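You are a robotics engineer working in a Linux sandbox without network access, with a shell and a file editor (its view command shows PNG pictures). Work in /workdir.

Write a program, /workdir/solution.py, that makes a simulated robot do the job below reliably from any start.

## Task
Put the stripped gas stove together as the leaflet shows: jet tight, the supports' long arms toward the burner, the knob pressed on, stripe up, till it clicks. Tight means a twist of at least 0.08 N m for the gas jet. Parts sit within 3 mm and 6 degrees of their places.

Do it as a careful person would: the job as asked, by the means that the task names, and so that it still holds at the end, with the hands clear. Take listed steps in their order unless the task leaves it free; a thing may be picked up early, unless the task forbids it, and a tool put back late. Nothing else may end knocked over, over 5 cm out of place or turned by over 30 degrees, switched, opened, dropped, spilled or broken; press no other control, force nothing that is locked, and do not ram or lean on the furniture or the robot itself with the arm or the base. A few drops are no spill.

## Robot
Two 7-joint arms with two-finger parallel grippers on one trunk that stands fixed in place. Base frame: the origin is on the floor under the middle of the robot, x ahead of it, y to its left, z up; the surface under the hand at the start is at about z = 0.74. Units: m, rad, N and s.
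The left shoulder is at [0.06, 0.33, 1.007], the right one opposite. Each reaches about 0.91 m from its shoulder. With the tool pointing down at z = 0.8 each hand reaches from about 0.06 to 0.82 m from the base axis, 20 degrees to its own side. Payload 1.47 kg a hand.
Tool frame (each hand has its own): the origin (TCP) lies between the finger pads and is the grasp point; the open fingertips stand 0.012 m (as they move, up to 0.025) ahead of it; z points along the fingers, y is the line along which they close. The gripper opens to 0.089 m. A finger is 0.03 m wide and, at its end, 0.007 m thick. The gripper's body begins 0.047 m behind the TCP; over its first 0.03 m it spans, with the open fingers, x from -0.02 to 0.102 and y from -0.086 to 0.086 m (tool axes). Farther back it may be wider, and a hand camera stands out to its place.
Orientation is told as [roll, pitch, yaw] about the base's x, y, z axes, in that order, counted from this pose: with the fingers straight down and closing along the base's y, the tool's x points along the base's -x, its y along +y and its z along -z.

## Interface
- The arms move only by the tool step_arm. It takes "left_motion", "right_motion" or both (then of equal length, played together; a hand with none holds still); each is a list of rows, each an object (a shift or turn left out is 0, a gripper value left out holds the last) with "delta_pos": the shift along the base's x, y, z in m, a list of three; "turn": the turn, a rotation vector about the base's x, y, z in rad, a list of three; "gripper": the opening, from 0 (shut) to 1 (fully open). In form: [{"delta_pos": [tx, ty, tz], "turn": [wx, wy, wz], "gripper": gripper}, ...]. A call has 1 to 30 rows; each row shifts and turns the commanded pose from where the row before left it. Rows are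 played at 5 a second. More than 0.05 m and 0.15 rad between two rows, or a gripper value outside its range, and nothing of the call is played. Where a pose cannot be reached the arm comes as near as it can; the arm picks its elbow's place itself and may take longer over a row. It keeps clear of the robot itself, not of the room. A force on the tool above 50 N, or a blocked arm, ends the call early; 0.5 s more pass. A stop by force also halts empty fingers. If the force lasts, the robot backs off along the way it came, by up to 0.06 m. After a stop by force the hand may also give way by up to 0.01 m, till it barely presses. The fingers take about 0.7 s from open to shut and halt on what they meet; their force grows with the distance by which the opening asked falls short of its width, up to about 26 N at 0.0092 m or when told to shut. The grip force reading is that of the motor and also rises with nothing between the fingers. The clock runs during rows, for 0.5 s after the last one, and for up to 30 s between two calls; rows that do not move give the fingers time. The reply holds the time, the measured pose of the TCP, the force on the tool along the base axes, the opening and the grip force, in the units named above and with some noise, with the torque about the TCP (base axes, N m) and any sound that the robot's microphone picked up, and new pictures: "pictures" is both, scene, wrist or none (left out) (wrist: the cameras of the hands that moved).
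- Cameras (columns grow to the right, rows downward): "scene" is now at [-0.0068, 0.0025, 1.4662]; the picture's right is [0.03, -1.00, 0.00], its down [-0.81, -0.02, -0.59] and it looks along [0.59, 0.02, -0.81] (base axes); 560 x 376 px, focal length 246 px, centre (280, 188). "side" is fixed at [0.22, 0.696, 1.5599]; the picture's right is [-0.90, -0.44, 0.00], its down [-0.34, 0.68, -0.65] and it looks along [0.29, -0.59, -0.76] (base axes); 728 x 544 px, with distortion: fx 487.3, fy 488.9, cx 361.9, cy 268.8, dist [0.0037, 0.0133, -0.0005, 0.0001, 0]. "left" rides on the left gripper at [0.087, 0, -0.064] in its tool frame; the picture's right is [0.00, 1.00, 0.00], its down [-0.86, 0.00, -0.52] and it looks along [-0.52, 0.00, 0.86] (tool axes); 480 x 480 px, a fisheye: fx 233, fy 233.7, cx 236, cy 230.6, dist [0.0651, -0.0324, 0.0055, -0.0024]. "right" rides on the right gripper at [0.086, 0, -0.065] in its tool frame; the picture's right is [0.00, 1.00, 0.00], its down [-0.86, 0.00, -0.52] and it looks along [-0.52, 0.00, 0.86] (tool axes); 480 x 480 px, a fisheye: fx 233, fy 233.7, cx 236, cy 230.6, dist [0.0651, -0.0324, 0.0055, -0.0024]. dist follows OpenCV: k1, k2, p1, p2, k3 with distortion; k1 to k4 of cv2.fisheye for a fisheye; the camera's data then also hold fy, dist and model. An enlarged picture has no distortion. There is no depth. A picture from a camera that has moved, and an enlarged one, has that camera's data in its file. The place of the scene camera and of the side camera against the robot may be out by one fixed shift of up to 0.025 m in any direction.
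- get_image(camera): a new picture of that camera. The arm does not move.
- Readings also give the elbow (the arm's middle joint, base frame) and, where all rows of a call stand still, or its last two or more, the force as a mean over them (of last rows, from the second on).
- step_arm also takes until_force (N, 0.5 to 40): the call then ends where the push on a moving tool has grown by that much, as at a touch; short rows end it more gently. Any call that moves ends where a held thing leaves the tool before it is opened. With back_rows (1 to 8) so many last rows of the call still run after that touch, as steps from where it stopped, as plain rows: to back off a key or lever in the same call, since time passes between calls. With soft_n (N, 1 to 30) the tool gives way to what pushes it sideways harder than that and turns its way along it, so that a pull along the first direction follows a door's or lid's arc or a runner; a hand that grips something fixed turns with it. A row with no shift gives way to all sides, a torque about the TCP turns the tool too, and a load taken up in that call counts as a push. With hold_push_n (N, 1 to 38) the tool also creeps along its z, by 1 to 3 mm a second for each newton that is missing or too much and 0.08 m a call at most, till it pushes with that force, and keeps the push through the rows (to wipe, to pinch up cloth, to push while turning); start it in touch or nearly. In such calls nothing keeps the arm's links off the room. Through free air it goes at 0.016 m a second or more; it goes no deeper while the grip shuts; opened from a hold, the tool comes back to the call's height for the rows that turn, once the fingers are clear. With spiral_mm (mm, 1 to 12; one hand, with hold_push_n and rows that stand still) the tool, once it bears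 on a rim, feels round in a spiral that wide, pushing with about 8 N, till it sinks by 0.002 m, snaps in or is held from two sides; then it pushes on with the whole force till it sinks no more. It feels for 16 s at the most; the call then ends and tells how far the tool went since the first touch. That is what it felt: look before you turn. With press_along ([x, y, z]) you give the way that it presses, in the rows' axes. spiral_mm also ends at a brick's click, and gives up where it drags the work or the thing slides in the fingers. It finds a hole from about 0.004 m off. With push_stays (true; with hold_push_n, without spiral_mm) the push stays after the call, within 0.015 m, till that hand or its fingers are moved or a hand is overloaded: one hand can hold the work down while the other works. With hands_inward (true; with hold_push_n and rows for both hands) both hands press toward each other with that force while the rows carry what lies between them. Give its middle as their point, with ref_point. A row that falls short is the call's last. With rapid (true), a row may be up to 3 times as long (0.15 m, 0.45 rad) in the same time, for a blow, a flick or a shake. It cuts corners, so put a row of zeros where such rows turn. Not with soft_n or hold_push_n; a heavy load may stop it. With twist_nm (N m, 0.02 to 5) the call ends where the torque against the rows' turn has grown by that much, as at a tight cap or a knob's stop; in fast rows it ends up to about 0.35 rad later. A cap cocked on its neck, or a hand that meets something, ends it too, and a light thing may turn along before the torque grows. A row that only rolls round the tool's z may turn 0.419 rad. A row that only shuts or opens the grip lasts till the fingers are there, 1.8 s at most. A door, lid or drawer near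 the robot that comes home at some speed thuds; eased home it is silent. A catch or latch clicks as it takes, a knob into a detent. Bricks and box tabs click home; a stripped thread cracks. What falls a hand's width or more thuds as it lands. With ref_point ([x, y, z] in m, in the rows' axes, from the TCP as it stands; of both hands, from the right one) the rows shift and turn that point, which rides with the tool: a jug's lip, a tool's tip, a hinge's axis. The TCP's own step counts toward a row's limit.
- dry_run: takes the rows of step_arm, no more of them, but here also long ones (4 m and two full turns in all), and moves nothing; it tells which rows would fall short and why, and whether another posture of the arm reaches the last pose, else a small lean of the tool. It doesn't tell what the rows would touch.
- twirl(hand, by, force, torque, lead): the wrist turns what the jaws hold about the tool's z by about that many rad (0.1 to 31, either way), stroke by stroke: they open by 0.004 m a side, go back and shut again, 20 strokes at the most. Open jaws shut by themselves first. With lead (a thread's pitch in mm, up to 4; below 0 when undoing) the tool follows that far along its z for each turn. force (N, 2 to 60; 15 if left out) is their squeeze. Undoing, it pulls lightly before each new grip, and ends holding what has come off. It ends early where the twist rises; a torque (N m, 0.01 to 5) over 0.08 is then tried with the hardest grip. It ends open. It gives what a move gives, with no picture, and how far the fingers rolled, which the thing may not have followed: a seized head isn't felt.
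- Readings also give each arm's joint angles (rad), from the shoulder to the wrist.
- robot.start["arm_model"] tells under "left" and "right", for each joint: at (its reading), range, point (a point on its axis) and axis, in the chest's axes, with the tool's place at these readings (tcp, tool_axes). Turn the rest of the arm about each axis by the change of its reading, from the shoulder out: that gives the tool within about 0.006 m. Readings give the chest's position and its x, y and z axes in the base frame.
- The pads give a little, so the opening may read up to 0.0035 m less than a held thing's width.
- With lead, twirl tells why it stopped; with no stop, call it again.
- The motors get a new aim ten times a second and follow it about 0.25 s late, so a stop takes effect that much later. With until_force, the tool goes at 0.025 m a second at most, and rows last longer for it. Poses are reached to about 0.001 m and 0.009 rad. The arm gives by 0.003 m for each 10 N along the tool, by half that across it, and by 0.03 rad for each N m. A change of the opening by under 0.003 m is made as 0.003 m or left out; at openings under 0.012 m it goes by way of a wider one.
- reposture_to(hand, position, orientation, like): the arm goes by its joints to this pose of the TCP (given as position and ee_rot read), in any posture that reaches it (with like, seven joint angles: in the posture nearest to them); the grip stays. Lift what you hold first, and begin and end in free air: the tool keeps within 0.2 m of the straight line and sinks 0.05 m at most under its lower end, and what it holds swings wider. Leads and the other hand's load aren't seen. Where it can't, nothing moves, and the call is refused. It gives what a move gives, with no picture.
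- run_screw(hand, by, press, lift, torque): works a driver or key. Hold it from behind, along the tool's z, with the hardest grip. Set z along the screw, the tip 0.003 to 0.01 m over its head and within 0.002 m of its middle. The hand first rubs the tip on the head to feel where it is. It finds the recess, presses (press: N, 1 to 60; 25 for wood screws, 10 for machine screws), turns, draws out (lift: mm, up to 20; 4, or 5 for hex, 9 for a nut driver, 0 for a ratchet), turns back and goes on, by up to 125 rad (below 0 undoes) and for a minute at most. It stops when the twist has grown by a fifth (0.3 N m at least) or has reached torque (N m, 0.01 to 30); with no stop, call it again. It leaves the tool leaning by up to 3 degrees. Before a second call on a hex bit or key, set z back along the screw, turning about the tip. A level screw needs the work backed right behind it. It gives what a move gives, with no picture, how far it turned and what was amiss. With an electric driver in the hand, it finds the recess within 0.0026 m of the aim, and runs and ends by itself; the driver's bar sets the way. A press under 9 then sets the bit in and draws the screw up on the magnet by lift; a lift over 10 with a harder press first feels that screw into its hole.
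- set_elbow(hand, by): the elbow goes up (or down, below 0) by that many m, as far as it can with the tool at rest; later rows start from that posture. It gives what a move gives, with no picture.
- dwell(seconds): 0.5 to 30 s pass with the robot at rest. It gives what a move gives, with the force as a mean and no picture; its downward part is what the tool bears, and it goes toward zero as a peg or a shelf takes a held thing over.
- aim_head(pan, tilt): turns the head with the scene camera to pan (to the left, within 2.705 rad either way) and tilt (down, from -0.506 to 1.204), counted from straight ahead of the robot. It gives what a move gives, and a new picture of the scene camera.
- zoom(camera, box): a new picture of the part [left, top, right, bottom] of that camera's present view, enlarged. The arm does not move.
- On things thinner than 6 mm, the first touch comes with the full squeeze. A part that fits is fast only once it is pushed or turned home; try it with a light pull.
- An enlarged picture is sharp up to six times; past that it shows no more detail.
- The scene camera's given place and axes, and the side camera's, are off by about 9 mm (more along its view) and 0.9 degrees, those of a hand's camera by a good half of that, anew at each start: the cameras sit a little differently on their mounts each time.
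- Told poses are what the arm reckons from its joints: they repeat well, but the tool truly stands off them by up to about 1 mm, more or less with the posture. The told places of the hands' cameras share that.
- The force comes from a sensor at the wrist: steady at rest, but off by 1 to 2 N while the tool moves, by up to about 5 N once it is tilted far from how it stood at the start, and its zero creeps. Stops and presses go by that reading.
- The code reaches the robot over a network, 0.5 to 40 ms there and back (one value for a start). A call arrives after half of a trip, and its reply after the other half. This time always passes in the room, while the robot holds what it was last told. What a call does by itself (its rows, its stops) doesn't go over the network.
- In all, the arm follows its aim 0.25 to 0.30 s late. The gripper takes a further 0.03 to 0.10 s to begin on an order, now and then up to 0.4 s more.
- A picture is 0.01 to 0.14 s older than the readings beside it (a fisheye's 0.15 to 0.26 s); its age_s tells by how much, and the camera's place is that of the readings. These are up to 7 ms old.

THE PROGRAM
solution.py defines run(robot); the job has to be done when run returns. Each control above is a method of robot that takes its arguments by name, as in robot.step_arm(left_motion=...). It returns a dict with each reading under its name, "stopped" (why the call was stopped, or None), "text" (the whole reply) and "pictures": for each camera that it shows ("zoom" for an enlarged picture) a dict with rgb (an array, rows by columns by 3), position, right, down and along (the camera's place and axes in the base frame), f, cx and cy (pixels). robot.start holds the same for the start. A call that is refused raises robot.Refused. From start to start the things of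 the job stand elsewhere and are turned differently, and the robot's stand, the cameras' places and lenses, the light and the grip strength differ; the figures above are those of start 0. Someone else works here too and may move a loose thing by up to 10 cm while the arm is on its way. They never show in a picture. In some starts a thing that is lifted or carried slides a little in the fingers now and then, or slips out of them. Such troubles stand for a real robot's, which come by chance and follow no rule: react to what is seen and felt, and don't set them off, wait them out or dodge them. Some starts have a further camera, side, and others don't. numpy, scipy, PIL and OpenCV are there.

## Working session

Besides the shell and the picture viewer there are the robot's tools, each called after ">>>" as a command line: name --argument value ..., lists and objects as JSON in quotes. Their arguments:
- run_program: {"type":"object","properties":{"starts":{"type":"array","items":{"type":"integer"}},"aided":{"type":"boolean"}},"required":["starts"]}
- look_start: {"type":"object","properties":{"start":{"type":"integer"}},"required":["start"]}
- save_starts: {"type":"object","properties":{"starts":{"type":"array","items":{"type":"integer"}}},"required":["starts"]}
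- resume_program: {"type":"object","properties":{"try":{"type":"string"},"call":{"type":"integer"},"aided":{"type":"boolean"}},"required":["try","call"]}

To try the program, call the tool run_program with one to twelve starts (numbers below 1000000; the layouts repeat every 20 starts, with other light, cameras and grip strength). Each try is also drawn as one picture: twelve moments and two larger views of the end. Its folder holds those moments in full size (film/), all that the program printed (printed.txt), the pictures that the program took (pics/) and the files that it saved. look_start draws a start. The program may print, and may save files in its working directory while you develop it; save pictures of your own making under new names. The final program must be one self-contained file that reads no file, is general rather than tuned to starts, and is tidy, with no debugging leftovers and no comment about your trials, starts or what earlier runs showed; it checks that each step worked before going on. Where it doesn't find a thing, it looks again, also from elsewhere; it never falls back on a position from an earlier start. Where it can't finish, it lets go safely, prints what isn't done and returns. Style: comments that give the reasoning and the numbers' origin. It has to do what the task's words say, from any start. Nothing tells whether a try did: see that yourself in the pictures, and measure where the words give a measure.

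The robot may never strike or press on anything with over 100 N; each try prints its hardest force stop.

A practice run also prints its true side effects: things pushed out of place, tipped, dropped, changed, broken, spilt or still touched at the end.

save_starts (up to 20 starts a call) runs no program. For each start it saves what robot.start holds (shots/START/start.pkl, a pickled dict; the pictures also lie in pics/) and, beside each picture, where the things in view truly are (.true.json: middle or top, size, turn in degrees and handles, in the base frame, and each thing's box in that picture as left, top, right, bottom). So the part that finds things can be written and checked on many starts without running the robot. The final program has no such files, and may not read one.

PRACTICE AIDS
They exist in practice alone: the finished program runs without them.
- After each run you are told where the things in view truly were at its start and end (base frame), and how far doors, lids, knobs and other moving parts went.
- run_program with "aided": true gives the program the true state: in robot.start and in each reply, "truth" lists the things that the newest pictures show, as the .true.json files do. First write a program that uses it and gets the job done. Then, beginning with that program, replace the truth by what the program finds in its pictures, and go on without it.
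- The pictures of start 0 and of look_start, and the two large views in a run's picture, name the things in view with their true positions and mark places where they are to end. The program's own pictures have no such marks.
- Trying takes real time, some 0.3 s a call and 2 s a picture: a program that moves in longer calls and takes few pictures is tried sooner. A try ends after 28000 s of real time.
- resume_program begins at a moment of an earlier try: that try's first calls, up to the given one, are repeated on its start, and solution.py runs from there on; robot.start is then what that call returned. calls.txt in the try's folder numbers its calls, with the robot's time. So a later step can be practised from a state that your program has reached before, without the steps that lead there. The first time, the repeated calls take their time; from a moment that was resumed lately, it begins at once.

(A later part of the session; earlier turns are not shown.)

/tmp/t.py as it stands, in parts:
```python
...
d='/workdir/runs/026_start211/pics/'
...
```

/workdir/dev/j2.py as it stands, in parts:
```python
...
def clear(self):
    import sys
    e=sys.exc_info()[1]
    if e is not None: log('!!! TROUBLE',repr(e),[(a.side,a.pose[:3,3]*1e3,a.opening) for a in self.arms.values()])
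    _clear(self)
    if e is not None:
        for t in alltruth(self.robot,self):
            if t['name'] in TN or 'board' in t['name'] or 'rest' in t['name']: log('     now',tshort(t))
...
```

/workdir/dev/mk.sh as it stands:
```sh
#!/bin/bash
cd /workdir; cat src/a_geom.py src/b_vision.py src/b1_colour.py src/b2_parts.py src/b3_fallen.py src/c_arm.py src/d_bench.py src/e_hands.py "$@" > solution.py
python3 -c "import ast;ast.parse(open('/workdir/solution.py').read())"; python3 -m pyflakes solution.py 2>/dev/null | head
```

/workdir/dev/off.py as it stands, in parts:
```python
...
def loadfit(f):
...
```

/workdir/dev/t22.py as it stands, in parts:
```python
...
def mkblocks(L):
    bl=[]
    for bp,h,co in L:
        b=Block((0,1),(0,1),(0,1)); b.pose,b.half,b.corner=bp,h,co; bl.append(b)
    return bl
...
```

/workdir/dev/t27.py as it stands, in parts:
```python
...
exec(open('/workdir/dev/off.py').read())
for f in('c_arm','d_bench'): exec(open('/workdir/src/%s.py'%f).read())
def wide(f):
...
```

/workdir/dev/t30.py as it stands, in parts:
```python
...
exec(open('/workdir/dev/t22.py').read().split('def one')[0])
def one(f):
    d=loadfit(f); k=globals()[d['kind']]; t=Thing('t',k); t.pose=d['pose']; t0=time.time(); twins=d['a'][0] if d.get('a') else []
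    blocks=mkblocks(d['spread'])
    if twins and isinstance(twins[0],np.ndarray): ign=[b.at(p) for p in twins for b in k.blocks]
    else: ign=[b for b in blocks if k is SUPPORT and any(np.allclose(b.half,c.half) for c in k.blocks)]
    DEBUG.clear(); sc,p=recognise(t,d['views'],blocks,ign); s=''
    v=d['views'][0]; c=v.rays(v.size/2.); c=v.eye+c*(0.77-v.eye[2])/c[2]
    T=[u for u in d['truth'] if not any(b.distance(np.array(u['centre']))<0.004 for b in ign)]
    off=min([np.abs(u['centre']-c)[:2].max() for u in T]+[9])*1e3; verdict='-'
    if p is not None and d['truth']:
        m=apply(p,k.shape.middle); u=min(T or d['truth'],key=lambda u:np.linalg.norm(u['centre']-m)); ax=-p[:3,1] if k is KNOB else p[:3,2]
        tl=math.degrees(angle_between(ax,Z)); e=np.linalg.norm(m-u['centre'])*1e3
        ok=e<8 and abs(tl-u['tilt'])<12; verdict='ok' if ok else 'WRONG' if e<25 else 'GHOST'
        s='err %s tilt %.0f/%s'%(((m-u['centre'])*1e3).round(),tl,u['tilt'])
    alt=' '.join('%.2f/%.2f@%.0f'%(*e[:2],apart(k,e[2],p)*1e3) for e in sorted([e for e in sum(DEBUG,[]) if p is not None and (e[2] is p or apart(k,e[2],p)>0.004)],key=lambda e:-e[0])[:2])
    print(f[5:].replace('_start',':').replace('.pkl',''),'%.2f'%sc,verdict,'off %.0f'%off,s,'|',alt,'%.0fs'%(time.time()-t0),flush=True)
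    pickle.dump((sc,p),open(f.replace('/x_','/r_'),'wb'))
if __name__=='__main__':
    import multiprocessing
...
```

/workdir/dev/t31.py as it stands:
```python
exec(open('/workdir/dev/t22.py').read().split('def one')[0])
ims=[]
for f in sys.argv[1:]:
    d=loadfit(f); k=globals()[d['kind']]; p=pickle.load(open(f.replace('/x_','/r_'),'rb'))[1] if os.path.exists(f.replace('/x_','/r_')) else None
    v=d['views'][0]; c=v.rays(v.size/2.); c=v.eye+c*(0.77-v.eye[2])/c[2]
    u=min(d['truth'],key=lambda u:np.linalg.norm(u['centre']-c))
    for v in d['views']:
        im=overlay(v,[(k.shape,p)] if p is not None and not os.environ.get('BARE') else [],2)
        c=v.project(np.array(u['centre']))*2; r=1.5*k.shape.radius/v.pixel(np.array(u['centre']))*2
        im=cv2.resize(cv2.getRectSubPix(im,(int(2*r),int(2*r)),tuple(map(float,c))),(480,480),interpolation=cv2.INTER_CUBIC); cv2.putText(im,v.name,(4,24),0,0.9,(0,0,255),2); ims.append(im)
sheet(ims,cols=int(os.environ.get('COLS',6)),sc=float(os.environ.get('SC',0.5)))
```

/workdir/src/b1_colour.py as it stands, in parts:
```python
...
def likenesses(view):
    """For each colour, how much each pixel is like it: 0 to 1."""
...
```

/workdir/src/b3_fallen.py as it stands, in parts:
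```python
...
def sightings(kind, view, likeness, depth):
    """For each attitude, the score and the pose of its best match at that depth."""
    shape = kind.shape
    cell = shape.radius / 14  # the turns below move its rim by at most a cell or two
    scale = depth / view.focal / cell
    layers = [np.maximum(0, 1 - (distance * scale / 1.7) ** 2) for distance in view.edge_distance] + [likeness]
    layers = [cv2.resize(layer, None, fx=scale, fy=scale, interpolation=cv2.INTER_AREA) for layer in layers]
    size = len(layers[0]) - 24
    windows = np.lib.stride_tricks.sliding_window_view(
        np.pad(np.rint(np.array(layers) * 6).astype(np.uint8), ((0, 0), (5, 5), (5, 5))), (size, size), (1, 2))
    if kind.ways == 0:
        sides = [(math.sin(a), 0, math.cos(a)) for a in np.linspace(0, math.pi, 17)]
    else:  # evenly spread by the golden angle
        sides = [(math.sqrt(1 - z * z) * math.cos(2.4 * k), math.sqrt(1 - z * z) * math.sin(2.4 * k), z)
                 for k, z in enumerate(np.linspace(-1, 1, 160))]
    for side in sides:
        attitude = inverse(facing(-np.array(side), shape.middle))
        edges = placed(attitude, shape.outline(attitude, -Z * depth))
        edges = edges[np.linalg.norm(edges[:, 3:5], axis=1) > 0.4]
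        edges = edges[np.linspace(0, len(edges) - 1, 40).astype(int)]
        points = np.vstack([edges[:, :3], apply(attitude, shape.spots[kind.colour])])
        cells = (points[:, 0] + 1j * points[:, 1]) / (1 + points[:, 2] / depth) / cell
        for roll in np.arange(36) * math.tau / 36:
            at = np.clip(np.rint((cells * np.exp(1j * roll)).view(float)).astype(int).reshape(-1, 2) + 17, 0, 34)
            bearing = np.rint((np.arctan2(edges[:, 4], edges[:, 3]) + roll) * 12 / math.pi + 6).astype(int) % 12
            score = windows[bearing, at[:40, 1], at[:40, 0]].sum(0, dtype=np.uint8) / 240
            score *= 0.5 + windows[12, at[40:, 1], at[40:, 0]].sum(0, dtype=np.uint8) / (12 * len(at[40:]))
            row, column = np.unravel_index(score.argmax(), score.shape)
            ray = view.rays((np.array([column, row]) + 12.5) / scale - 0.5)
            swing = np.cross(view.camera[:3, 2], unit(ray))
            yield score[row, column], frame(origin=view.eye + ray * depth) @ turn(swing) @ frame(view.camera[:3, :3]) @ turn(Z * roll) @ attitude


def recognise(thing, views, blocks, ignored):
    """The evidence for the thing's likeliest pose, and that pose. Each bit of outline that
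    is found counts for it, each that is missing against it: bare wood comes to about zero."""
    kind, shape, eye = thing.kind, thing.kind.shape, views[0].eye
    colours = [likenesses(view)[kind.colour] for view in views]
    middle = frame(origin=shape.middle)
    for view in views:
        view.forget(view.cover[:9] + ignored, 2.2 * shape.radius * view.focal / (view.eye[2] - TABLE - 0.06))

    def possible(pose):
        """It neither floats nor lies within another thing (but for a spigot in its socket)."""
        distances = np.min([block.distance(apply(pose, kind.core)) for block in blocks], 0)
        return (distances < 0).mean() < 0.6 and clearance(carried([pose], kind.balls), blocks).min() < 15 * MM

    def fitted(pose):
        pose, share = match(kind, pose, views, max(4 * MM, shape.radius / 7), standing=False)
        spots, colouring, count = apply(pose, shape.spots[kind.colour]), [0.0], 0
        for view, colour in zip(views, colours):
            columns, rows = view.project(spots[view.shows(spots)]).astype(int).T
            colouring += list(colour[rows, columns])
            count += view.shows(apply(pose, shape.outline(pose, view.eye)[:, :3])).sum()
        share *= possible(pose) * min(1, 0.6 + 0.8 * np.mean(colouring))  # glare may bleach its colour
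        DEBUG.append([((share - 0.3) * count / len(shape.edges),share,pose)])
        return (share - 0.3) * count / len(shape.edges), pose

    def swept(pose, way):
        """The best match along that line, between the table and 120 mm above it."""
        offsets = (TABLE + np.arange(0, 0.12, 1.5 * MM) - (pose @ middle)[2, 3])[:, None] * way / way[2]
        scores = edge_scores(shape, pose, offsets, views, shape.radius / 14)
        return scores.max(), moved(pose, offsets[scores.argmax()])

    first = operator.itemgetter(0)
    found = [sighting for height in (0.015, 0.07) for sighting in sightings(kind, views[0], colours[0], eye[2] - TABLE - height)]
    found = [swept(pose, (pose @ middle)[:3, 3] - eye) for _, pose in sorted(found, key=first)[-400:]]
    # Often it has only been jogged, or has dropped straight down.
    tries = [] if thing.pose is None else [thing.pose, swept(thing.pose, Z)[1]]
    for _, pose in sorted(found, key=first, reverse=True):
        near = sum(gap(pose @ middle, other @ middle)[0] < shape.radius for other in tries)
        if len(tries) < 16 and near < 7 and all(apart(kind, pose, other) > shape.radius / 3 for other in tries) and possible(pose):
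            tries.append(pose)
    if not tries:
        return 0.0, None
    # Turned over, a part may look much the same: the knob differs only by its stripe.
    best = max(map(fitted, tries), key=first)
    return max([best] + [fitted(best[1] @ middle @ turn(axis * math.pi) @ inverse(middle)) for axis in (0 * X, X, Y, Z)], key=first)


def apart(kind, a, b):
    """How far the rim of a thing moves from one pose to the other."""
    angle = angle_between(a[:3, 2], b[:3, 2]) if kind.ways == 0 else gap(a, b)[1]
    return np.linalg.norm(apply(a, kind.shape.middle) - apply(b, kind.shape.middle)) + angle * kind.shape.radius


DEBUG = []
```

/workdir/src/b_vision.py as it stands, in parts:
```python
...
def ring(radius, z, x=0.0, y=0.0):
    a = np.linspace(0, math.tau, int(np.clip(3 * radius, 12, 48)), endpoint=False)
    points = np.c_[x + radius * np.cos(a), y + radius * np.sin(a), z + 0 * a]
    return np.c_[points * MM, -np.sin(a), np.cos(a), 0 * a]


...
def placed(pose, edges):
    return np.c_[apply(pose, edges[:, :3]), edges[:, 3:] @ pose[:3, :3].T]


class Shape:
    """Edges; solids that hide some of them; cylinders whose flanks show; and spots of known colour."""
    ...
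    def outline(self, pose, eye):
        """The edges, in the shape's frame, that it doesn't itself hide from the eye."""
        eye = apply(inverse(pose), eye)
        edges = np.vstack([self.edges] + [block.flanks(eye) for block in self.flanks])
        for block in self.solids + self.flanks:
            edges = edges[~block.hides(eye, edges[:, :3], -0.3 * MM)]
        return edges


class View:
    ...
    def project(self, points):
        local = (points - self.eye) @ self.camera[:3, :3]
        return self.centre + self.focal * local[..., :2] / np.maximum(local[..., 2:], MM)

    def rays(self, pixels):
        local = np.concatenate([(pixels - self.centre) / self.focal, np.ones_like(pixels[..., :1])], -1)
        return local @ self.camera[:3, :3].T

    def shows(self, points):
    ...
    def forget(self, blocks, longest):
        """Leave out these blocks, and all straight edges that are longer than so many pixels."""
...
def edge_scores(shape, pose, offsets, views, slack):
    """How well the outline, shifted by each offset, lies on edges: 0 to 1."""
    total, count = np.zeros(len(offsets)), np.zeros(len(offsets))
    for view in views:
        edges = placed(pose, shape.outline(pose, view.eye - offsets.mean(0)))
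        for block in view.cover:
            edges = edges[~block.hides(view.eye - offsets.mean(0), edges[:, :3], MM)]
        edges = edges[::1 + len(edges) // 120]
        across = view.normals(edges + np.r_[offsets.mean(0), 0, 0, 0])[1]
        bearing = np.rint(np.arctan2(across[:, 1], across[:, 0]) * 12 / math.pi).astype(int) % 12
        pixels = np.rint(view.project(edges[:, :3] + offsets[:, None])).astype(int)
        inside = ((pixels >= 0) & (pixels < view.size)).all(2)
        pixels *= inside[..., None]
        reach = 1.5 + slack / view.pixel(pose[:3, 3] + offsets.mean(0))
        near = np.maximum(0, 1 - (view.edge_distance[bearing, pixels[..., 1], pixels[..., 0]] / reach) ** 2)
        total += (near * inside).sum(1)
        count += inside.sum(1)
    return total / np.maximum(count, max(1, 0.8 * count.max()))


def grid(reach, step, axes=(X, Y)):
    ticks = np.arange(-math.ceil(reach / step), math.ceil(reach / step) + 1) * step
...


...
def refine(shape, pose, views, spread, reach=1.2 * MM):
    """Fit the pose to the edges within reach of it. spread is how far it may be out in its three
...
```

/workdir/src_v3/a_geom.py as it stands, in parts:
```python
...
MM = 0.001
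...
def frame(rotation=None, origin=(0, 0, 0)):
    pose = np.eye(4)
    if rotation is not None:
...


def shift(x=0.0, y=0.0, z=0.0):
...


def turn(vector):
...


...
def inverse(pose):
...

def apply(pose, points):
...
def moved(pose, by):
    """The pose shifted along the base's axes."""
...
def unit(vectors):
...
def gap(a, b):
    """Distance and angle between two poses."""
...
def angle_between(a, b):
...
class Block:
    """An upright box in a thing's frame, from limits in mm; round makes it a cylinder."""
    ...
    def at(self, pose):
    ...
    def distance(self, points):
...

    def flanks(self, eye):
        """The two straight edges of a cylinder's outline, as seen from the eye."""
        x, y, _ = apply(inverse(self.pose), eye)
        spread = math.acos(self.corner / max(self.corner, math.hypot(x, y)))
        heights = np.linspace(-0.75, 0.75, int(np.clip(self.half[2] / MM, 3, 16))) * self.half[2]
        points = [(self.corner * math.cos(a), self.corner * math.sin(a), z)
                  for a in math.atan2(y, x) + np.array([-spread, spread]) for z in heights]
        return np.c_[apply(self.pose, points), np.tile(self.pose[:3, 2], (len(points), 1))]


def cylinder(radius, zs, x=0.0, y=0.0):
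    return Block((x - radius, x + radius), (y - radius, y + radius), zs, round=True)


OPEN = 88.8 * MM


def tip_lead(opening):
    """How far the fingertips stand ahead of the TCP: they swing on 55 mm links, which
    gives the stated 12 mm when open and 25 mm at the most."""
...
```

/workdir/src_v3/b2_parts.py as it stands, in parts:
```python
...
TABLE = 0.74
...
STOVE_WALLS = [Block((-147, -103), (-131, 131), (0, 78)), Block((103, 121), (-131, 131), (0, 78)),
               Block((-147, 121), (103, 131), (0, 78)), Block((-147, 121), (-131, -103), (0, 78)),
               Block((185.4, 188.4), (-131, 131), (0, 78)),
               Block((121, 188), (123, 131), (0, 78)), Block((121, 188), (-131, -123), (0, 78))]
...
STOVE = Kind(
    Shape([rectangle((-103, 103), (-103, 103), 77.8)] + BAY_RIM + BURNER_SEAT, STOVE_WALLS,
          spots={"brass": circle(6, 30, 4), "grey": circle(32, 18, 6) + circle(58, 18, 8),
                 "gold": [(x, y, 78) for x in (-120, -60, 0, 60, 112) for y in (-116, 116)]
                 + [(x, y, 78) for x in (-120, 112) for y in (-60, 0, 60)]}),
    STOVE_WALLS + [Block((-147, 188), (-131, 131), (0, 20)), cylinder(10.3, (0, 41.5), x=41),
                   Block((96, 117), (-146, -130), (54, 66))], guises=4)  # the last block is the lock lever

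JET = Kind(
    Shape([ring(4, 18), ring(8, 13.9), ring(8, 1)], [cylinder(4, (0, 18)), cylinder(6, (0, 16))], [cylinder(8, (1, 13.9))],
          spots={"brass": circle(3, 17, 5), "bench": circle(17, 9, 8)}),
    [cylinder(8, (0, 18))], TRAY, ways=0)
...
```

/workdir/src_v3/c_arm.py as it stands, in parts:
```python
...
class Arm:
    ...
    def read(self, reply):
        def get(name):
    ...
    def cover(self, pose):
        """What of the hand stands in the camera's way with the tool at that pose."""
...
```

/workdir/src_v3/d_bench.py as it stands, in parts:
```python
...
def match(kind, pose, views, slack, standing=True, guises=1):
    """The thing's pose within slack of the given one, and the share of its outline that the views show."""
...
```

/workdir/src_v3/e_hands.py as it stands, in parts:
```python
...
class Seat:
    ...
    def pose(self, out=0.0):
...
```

View /workdir/view/m.png

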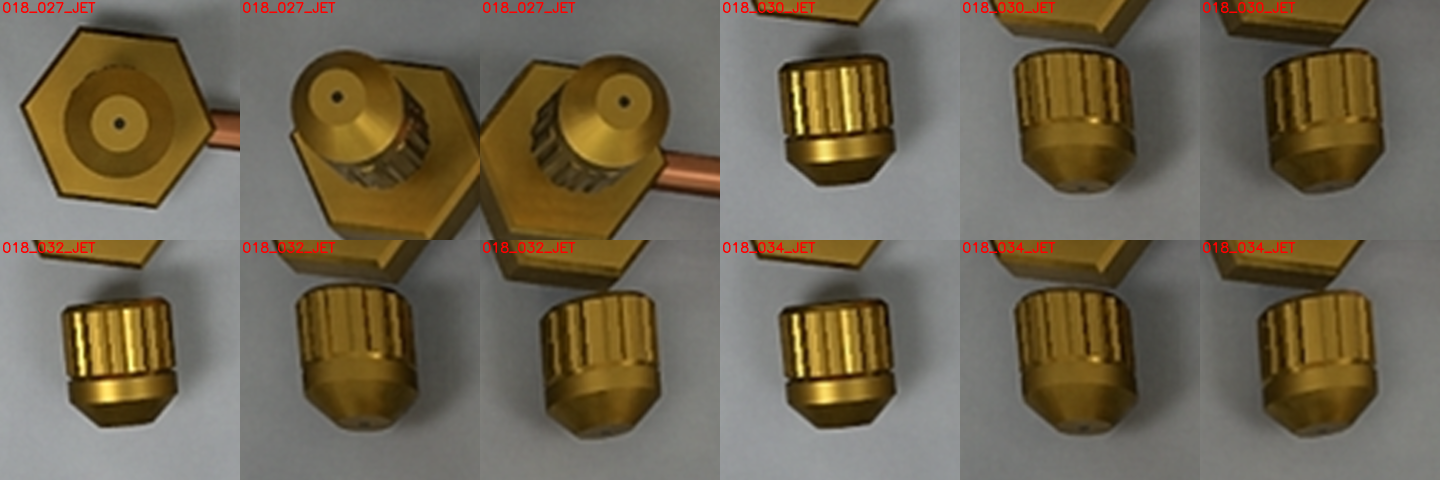

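```bash
cd /workdir; export OMP_NUM_THREADS=1; python3 - <<'E'
def sub(p,a,b):
    p='/workdir/src/'+p; s=open(p).read(); assert s.count(a)==1,(p,a,s.count(a)); open(p,'w').write(s.replace(a,b))
sub('a_geom.py','''    def flanks(self, eye):
        """The two straight edges of a cylinder's outline, as seen from the eye."""
        x, y, _ = apply(inverse(self.pose), eye)
        spread = math.acos(self.corner / max(self.corner, math.hypot(x, y)))
        heights = np.linspace(-0.75, 0.75, int(np.clip(self.half[2] / MM, 3, 16))) * self.half[2]
        points = [(self.corner * math.cos(a), self.corner * math.sin(a), z)
                  for a in math.atan2(y, x) + np.array([-spread, spread]) for z in heights]
        return np.c_[apply(self.pose, points), np.tile(self.pose[:3, 2], (len(points), 1))]


def cylinder(radius, zs, x=0.0, y=0.0):
    return Block((x - radius, x + radius), (y - radius, y + radius), zs, round=True)
''','''    def flanks(self, eye):
        """The two straight edges of a cylinder's outline, as seen from the eye; a cone may show none."""
        x, y, z = apply(inverse(self.pose), eye)
        cosine = (self.corner + self.flare * (self.half[2] - z)) / math.hypot(x, y, 1e-9)
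        depths = np.linspace(0.25, 1.75, int(np.clip(self.half[2] / MM, 4, 16))) * self.half[2]
        edges = []
        for side in (-1, 1) if abs(cosine) < 1 else ():
            out = turn(Z * (math.atan2(y, x) + side * math.acos(cosine)))[:3, 0]
            down = self.flare * out - Z
            edges += [[*self.corner * out + self.half[2] * Z + depth * down, *unit(down)] for depth in depths]
        return placed(self.pose, np.reshape(edges, (-1, 6)))


def cylinder(radius, zs, x=0.0, y=0.0, flare=0.0):
    """With a flare, its outline is that of a cone that widens downward at this slope."""
    block = Block((x - radius, x + radius), (y - radius, y + radius), zs, round=True)
    block.flare = flare
    return block
''')
sub('b2_parts.py','''    Shape([ring(4, 18), ring(8, 13.9), ring(8, 1)], [cylinder(4, (0, 18)), cylinder(6, (0, 16))], [cylinder(8, (1, 13.9))],
''','''    Shape([ring(4, 18), ring(8, 13.9), ring(8, 10.7), ring(8, 1), ring(4, 0)], [cylinder(6, (0, 16))],
          [cylinder(8, (1, 13.9)), cylinder(4, (13.9, 18), flare=1)],
''')
sub('b2_parts.py','''    STOVE_WALLS + [Block((-147, 188), (-131, 131), (0, 20)), cylinder(10.3, (0, 41.5), x=41),
                   Block((96, 117), (-146, -130), (54, 66))], guises=4)  # the last block is the lock lever
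''','''    # The floors of its well and its bay are 2 mm low, like the table; then the boss, the socket and the lock lever.
    STOVE_WALLS + [Block((-147, 121), (-131, 131), (0, 20)), Block((121, 188), (-131, 131), (0, 12)), cylinder(13, (0, 28)),
                   cylinder(10.3, (0, 41.5), x=41), Block((96, 117), (-146, -130), (54, 66))], guises=4)
''')
sub('b_vision.py','''        pixels *= inside[..., None]
        reach''','''        pixels *= inside[..., None]
        inside &= view.valid[pixels[..., 1], pixels[..., 0]]
        reach''')
sub('b3_fallen.py','''    layers = [np.maximum(0, 1 - (distance * scale / 1.7) ** 2) for distance in view.edge_distance] + [likeness]
    layers = [cv2.resize(layer, None, fx=scale, fy=scale, interpolation=cv2.INTER_AREA) for layer in layers]
''','''    layers = [np.maximum(0, 1 - (distance * scale / 1.7) ** 2) for distance in view.edge_distance] + [likeness]
    layers = [cv2.resize(np.maximum(layer, 0.4 * ~view.valid), None, fx=scale, fy=scale, interpolation=cv2.INTER_AREA)
              for layer in layers]
''')
sub('b3_fallen.py','''    for view in views:
        view.forget(view.cover[:9] + ignored, 2.2 * shape.radius * view.focal / (view.eye[2] - TABLE - 0.06))
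''','')
sub('b3_fallen.py',"def recognise(thing, views, blocks, ignored):","def recognise(thing, views, blocks):")
s=open('/workdir/dev/t30.py').read()
s=s.replace("    DEBUG.clear(); sc,p=recognise(t,d['views'],blocks,ign); s=''","""    if f.split('/')[1]<'030':
        blocks=fixb(blocks)
        for v in d['views']:
            v.cover=fixb(v.cover); v.forget(v.cover[:9]+ign,2.2*k.shape.radius*v.focal/(v.eye[2]-TABLE-0.06))
    t.doubts=[]; DEBUG.clear(); sc,p=recognise(t,d['views'],blocks); s=''""").replace("def one(f):","""def fixb(L):
    out=[]
    for b in L:
        if np.allclose(b.half[:2],[0.1675,0.131]): out+=[c.at(b.pose@shift(-0.0205,0,-b.half[2])) for c in STOVE.blocks[7:10]]
        else: out.append(b)
    return out
def one(f):""")
open('/workdir/dev/t30.py','w').write(s)
E
python3 dev/t30.py runs/029_start5009/x_0{51,67,86,94,72}* runs/029_start1018/x_*JET* runs/029_start5008/x_059*
```

```text
029:5009/x_067_SUPPORT 0.21 WRONG off 36 err [22. -1.  4.] tilt 113/64 | 0.21/0.47@0 0.21/0.48@19 27s
029:5009/x_051_SUPPORT 0.52 WRONG off 26 err [-2.  1.  0.] tilt 90/60 | 0.52/0.61@0 0.47/0.59@12 31s
029:5009/x_086_SUPPORT 0.96 ok off 17 err [-0. -1. -2.] tilt 86/90 | 0.96/0.83@0 0.82/0.76@6 31s
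029:5009/x_094_SUPPORT 0.31 GHOST off 10 err [-28. -38. -12.] tilt 89/64 | 0.31/0.47@0 0.27/0.48@153 33s
029:1018/x_027_JET 1.47 ok off 2 err [-0.  0.  1.] tilt 1/0 | 1.47/0.89@0 1.21/0.82@38 13s
029:5009/x_072_SUPPORT 0.31 GHOST off 158 err [-101.  -32.   41.] tilt 146/64 | 0.31/0.54@0 0.28/0.46@10 30s
029:1018/x_030_JET 0.63 WRONG off 12 err [2. 1. 0.] tilt 11/90 | 0.63/0.57@0 0.52/0.53@35 12s
029:1018/x_032_JET 0.70 ok off 2 err [-0.  0.  1.] tilt 83/90 | 0.70/0.58@0 0.58/0.51@35 10s
029:1018/x_034_JET 0.88 ok off 2 err [-1.  0. -0.] tilt 91/90 | 0.88/0.65@0 0.63/0.53@33 11s
029:5008/x_059_SUPPORT 1.07 ok off 29 err [-1. -1. -2.] tilt 86/90 | 1.07/0.84@0 0.84/0.75@14 30s
```

```bash
cd /workdir; export OMP_NUM_THREADS=1; cat > dev/t32.py <<'E'
"where does the true pose rank in each stage"
exec(open('/workdir/dev/t30.py').read().split('def one')[0])
def prep(f):
    d=loadfit(f); k=globals()[d['kind']]; twins=d['a'][0] if d.get('a') else []; blocks=mkblocks(d['spread'])
    ign=[b.at(p) for p in twins for b in k.blocks] if twins else []
    if f.split('/')[1]<'030':
        blocks=fixb(blocks)
        for v in d['views']:
            v.cover=fixb(v.cover); v.forget(v.cover[:9]+ign,2.2*k.shape.radius*v.focal/(v.eye[2]-TABLE-0.06))
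    return d,k,blocks
def one(f):
    d,k,blocks=prep(f); V=d['views']; sh=k.shape; v=V[0]; c=v.rays(v.size/2.); c=v.eye+c*(0.77-v.eye[2])/c[2]
    u=min(d['truth'],key=lambda u:np.linalg.norm(u['centre']-c)); C=np.array(u['centre']); M=frame(origin=sh.middle)
    # brute force: attitudes with the true tilt about the true middle
    P=[]
    for yaw in np.arange(36)*math.tau/36:
        for spin in (np.arange(36)*math.tau/36 if k.ways else [0]):
            p=frame(origin=C)@turn(Z*yaw)@turn(X*math.radians(u['tilt']))@turn(Z*spin)@inverse(M)
            P.append((edge_scores(sh,p,grid(0.002,0.002,(X,Y,Z)),V,0.002).max(),p))
    P.sort(key=lambda e:-e[0]); F=[match(k,p,V,0.004,standing=False) for _,p in P[:5]]; T,s=max(F,key=lambda e:e[1])
    out=[f+' true share %.2f err %s tilt %.0f/%s'%(s,(apply(T,sh.middle)-C)*1e3,math.degrees(angle_between(T[:3,2],Z)),u['tilt'])]
    pickle.dump((s,T),open(f.replace('/x_','/r_'),'wb')); pickle.dump(T,open(f.replace('/x_','/t_'),'wb'))
    col=likenesses(v)[k.colour]
    found=sorted([s for h in (0.015,0.07) for s in sightings(k,v,col,v.eye[2]-TABLE-h)],key=lambda e:-e[0])
    def off(p):
        m=apply(p,sh.middle); ray=unit(m-v.eye); e=apply(T,sh.middle)-m; return np.linalg.norm(e-ray*(e@ray))*1e3,math.degrees(gap(p,T)[1] if k.ways else angle_between(p[:3,2],T[:3,2]))
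    out.append(' top %.2f, 400th %.2f; '%(found[0][0],found[399][0])+' '.join('#%d %.2f (%.0fmm %.0fdeg)'%(i,s,*off(p)) for i,(s,p) in [(i,e) for i,e in enumerate(found) if off(e[1])[0]<10 and off(e[1])[1]<22][:5]))
    print('\n'.join(out),flush=True)
if __name__=='__main__':
    import multiprocessing
    with multiprocessing.get_context('fork').Pool(2) as P: P.map(one,sys.argv[1:],1)
E
F="runs/029_start5009/x_051_SUPPORT.pkl runs/029_start5009/x_067_SUPPORT.pkl runs/029_start5009/x_094_SUPPORT.pkl runs/029_start1018/x_030_JET.pkl"; python3 dev/t32.py $F; SC=0.5 python3 dev/t31.py $F
```

```text
Traceback (most recent call last):
  File "/workdir/dev/t32.py", line 2, in <module>
    exec(open('/workdir/dev/t30.py').read().split('def one')[0])
    ~~~~^^^^^^^^^^^^^^^^^^^^^^^^^^^^^^^^^^^^^^^^^^^^^^^^^^^^^^^^
  File "<string>", line 2
    exec(open('/workdir/dev/t22.py').read().split('
                                                  ^
SyntaxError: unterminated string literal (detected at line 2)
```

View /workdir/view/m.png

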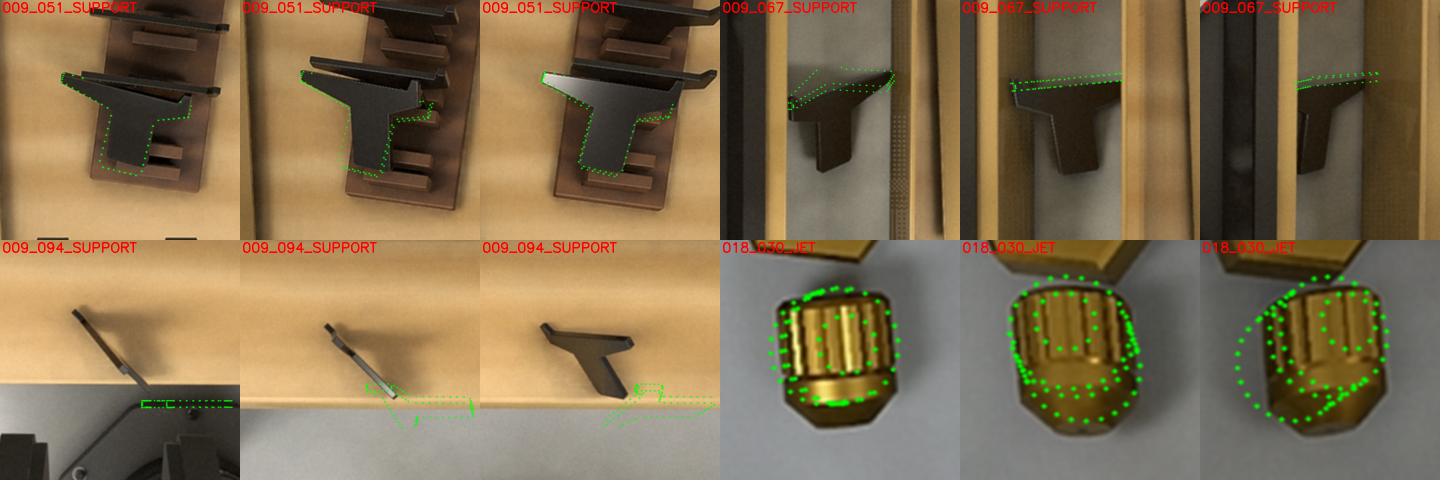

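```bash
cd /workdir; export OMP_NUM_THREADS=1; sed -i "2s/.*/exec(open('\/workdir\/dev\/t30.py').read().split('\\\\ndef one')[0])/" dev/t32.py; F="runs/029_start5009/x_051_SUPPORT.pkl runs/029_start5009/x_067_SUPPORT.pkl runs/029_start5009/x_094_SUPPORT.pkl runs/029_start1018/x_030_JET.pkl"; python3 dev/t32.py $F; SC=0.5 python3 dev/t31.py $F
```

```text
runs/029_start5009/x_067_SUPPORT.pkl true share 0.79 err [-0.93 -1.76 -2.42] tilt 65/64
 top 0.82, 400th 0.62; #2216 0.52 (6mm 17deg) #3402 0.49 (10mm 12deg) #3881 0.48 (5mm 15deg) #4378 0.47 (4mm 14deg) #4389 0.47 (2mm 11deg)
runs/029_start5009/x_051_SUPPORT.pkl true share 0.82 err [ 0.04 -0.36 -1.12] tilt 60/60
 top 0.81, 400th 0.63; #32 0.75 (1mm 15deg) #46 0.74 (1mm 19deg) #74 0.72 (4mm 14deg) #98 0.71 (2mm 9deg) #106 0.71 (1mm 14deg)
runs/029_start1018/x_030_JET.pkl true share 0.55 err [-1.02  0.12  1.78] tilt 83/90
 top 0.74, 400th 0.59; #5 0.72 (1mm 6deg) #21 0.70 (1mm 5deg) #69 0.67 (1mm 14deg) #70 0.67 (2mm 15deg) #282 0.62 (3mm 15deg)
runs/029_start5009/x_094_SUPPORT.pkl true share 0.78 err [-1.51 -0.54 -1.03] tilt 64/64
 top 0.93, 400th 0.74; 
```

View /workdir/view/m.png

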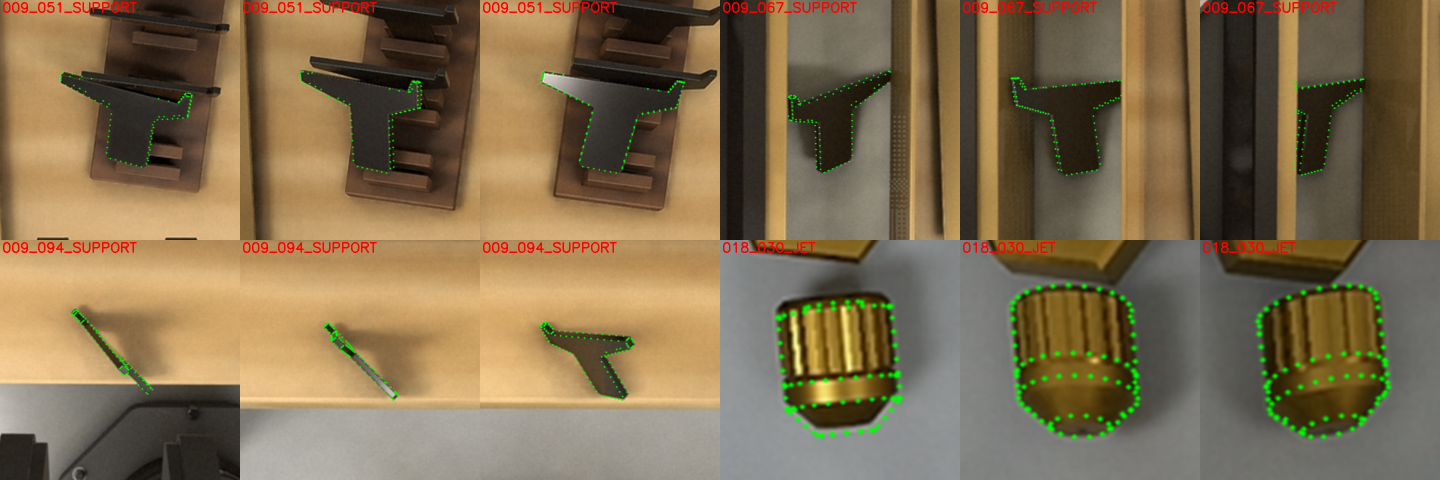

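```bash
cd /workdir; export OMP_NUM_THREADS=1; python3 - <<'E'
def sub(p,a,b):
    p='/workdir/src/'+p; s=open(p).read(); assert s.count(a)==1,(p,a,s.count(a)); open(p,'w').write(s.replace(a,b))
sub('b3_fallen.py','''        edges = edges[np.linalg.norm(edges[:, 3:5], axis=1) > 0.4]
''','''        edges = edges[np.linalg.norm(edges[:, 3:5], axis=1) > 0.4]
        if cv2.contourArea(cv2.convexHull(edges[:, :2].astype(np.float32))) < 0.45 * shape.radius ** 2:
            continue  # edge on, it would match any line; another picture shows its face
''')
sub('b3_fallen.py','''score *= 0.5 + windows[12, at[40:, 1], at[40:, 0]].sum(0, dtype=np.uint8) / (12 * len(at[40:]))''',
 '''score *= 3 + windows[12, at[40:, 1], at[40:, 0]].sum(0, dtype=np.uint8) / (6 * len(at[40:]))''')
p='/workdir/src/b3_fallen.py'; s=open(p).read()
a=s.index('    def fitted(pose):'); b=s.index('def apart')
s=s[:a]+'''    def fitted(pose):
        for reach in (shape.radius / 5, 2 * MM):
            pose = refine(shape, pose, views, [5 * MM] * 3 + [0.2] * 3, reach)[0]
        evidence, spots = 0.0, apply(pose, shape.spots[kind.colour])
        for view, colour in zip(views, colours):
            # The arm's error differs from picture to picture, by 1 or 2 mm at this distance.
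            share = refine(shape, pose, [view], [1.5 * MM] * 2 + [0.1 * MM] + [0.002] * 3, 2 * MM)[1]
            columns, rows = view.project(spots[view.shows(spots)]).astype(int).T
            share *= min(1, 0.75 + 0.5 * np.mean([0, *colour[rows, columns]]))  # glare may bleach its colour
            evidence += (share - 0.3) * view.shows(apply(pose, shape.outline(pose, view.eye)[:, :3])).sum()
        evidence *= possible(pose) / len(shape.edges)
        DEBUG.append([(evidence,share,pose)])
        return evidence, pose

    def swept(pose, way):
        """The best match along that line, between the table and 120 mm above it."""
        offsets = (TABLE + np.arange(0, 0.12, 1.5 * MM) - (pose @ middle)[2, 3])[:, None] * way / way[2]
        scores = edge_scores(shape, pose, offsets, views, max(2 * MM, shape.radius / 14))
        return scores.max(), moved(pose, offsets[scores.argmax()])

    first = operator.itemgetter(0)
    found = [swept(pose, (pose @ middle)[:3, 3] - view.eye) for view, colour in zip(views, colours)
             for _, pose in sorted(sightings(kind, view, colour, view.eye[2] - TABLE - 0.035), key=first)[-150:]]
    # Often it has only been jogged, or has dropped straight down.
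    tries = [] if thing.pose is None else [thing.pose, swept(thing.pose, Z)[1]]
    for _, pose in sorted(found, key=first, reverse=True):
        near = sum(gap(pose @ middle, other @ middle)[0] < shape.radius for other in tries)
        if len(tries) < 30 and near < 12 and all(apart(kind, pose, other) > shape.radius / 4 for other in tries) and possible(pose):
            tries.append(pose)
    if not tries:
        return 0.0, None
    # Turned over, a part may look much the same: the knob differs only by its stripe.
    best = max(map(fitted, tries), key=first)
    return max([best] + [fitted(best[1] @ middle @ turn(axis * math.pi) @ inverse(middle)) for axis in (0 * X, X, Y, Z)], key=first)


'''+s[b:]
open(p,'w').write(s)
E
python3 dev/t30.py runs/029_start5009/x_0{51,67,86,94,72,89}* runs/029_start1018/x_*JET* runs/029_start5008/x_0{59,60}*
```

```text
029:5009/x_067_SUPPORT 0.69 ok off 36 err [-1. -2. -2.] tilt 65/64 | 0.69/0.69@0 0.28/0.48@160 11s
029:5009/x_051_SUPPORT 0.70 ok off 26 err [ 0. -0. -1.] tilt 60/60 | 0.70/0.91@0 0.64/0.93@10 13s
029:5009/x_086_SUPPORT 0.94 ok off 17 err [-0. -0. -1.] tilt 85/90 | 0.94/0.74@0 0.60/0.57@183 13s
029:5009/x_094_SUPPORT 1.06 ok off 10 err [-2. -1. -1.] tilt 64/64 | 1.06/0.83@0 0.64/0.57@162 12s
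029:5009/x_072_SUPPORT 0.21 GHOST off 158 err [-139.   26.   24.] tilt 91/64 | 0.21/0.75@0 0.15/0.58@9 12s
029:5009/x_089_SUPPORT 0.89 ok off 86 err [-1. -1. -1.] tilt 88/90 | 0.89/0.80@0 0.42/0.63@286 12s
029:1018/x_027_JET 1.43 ok off 2 err [-0.  0.  1.] tilt 0/0 | 1.43/0.80@0 1.21/0.70@39 10s
029:1018/x_030_JET 0.78 WRONG off 12 err [1. 1. 2.] tilt 28/90 | 0.78/0.51@0 0.67/0.63@8 10s
029:1018/x_032_JET 0.67 WRONG off 2 err [3. 0. 5.] tilt 14/90 | 0.67/0.62@0 0.61/0.46@12 10s
029:1018/x_034_JET 0.85 WRONG off 2 err [-0.  0.  4.] tilt 25/90 | 0.85/0.62@0 0.67/0.64@11 9s
029:5008/x_059_SUPPORT 1.14 ok off 29 err [-1. -1. -2.] tilt 87/90 | 1.14/0.79@0 0.03/0.34@150 11s
029:5008/x_060_SUPPORT 0.77 ok off 98 err [-1.  1. -1.] tilt 90/90 | 0.77/0.86@0 0.46/0.57@162 12s
```

```bash
cd /workdir; export OMP_NUM_THREADS=1; python3 - <<'E'
def sub(p,a,b):
    p='/workdir/src/'+p; s=open(p).read(); assert s.count(a)==1,(p,a,s.count(a)); open(p,'w').write(s.replace(a,b))
sub('b_vision.py','''        """The edges, in the shape's frame, that it doesn't itself hide from the eye."""''','''        """The edges, in the shape's frame, that don't point at the eye and that it doesn't itself hide."""''')
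sub('b_vision.py','''        for block in self.solids + self.flanks:
''','''        edges = edges[np.abs((unit(edges[:, :3] - eye) * edges[:, 3:]).sum(1)) < 0.92]
        for block in self.solids + self.flanks:
''')
sub('b3_fallen.py','''        edges = edges[np.linalg.norm(edges[:, 3:5], axis=1) > 0.4]
''','')
E
python3 dev/t30.py runs/029_start1018/x_*JET*; SC=0.5 python3 dev/t31.py runs/029_start1018/x_*JET*
```

```text
029:1018/x_030_JET 0.78 ok off 12 err [-0.  1. -1.] tilt 94/90 | 0.78/0.71@0 0.67/0.51@27 10s
029:1018/x_027_JET 1.36 ok off 2 err [-0.  0.  1.] tilt 1/0 | 1.36/0.84@0 1.12/0.70@38 10s
029:1018/x_032_JET 0.86 ok off 2 err [-0.  0.  0.] tilt 92/90 | 0.86/0.76@0 0.52/0.42@33 10s
029:1018/x_034_JET 0.82 ok off 2 err [-1.  0. -0.] tilt 91/90 | 0.82/0.75@0 0.56/0.67@33 10s
```

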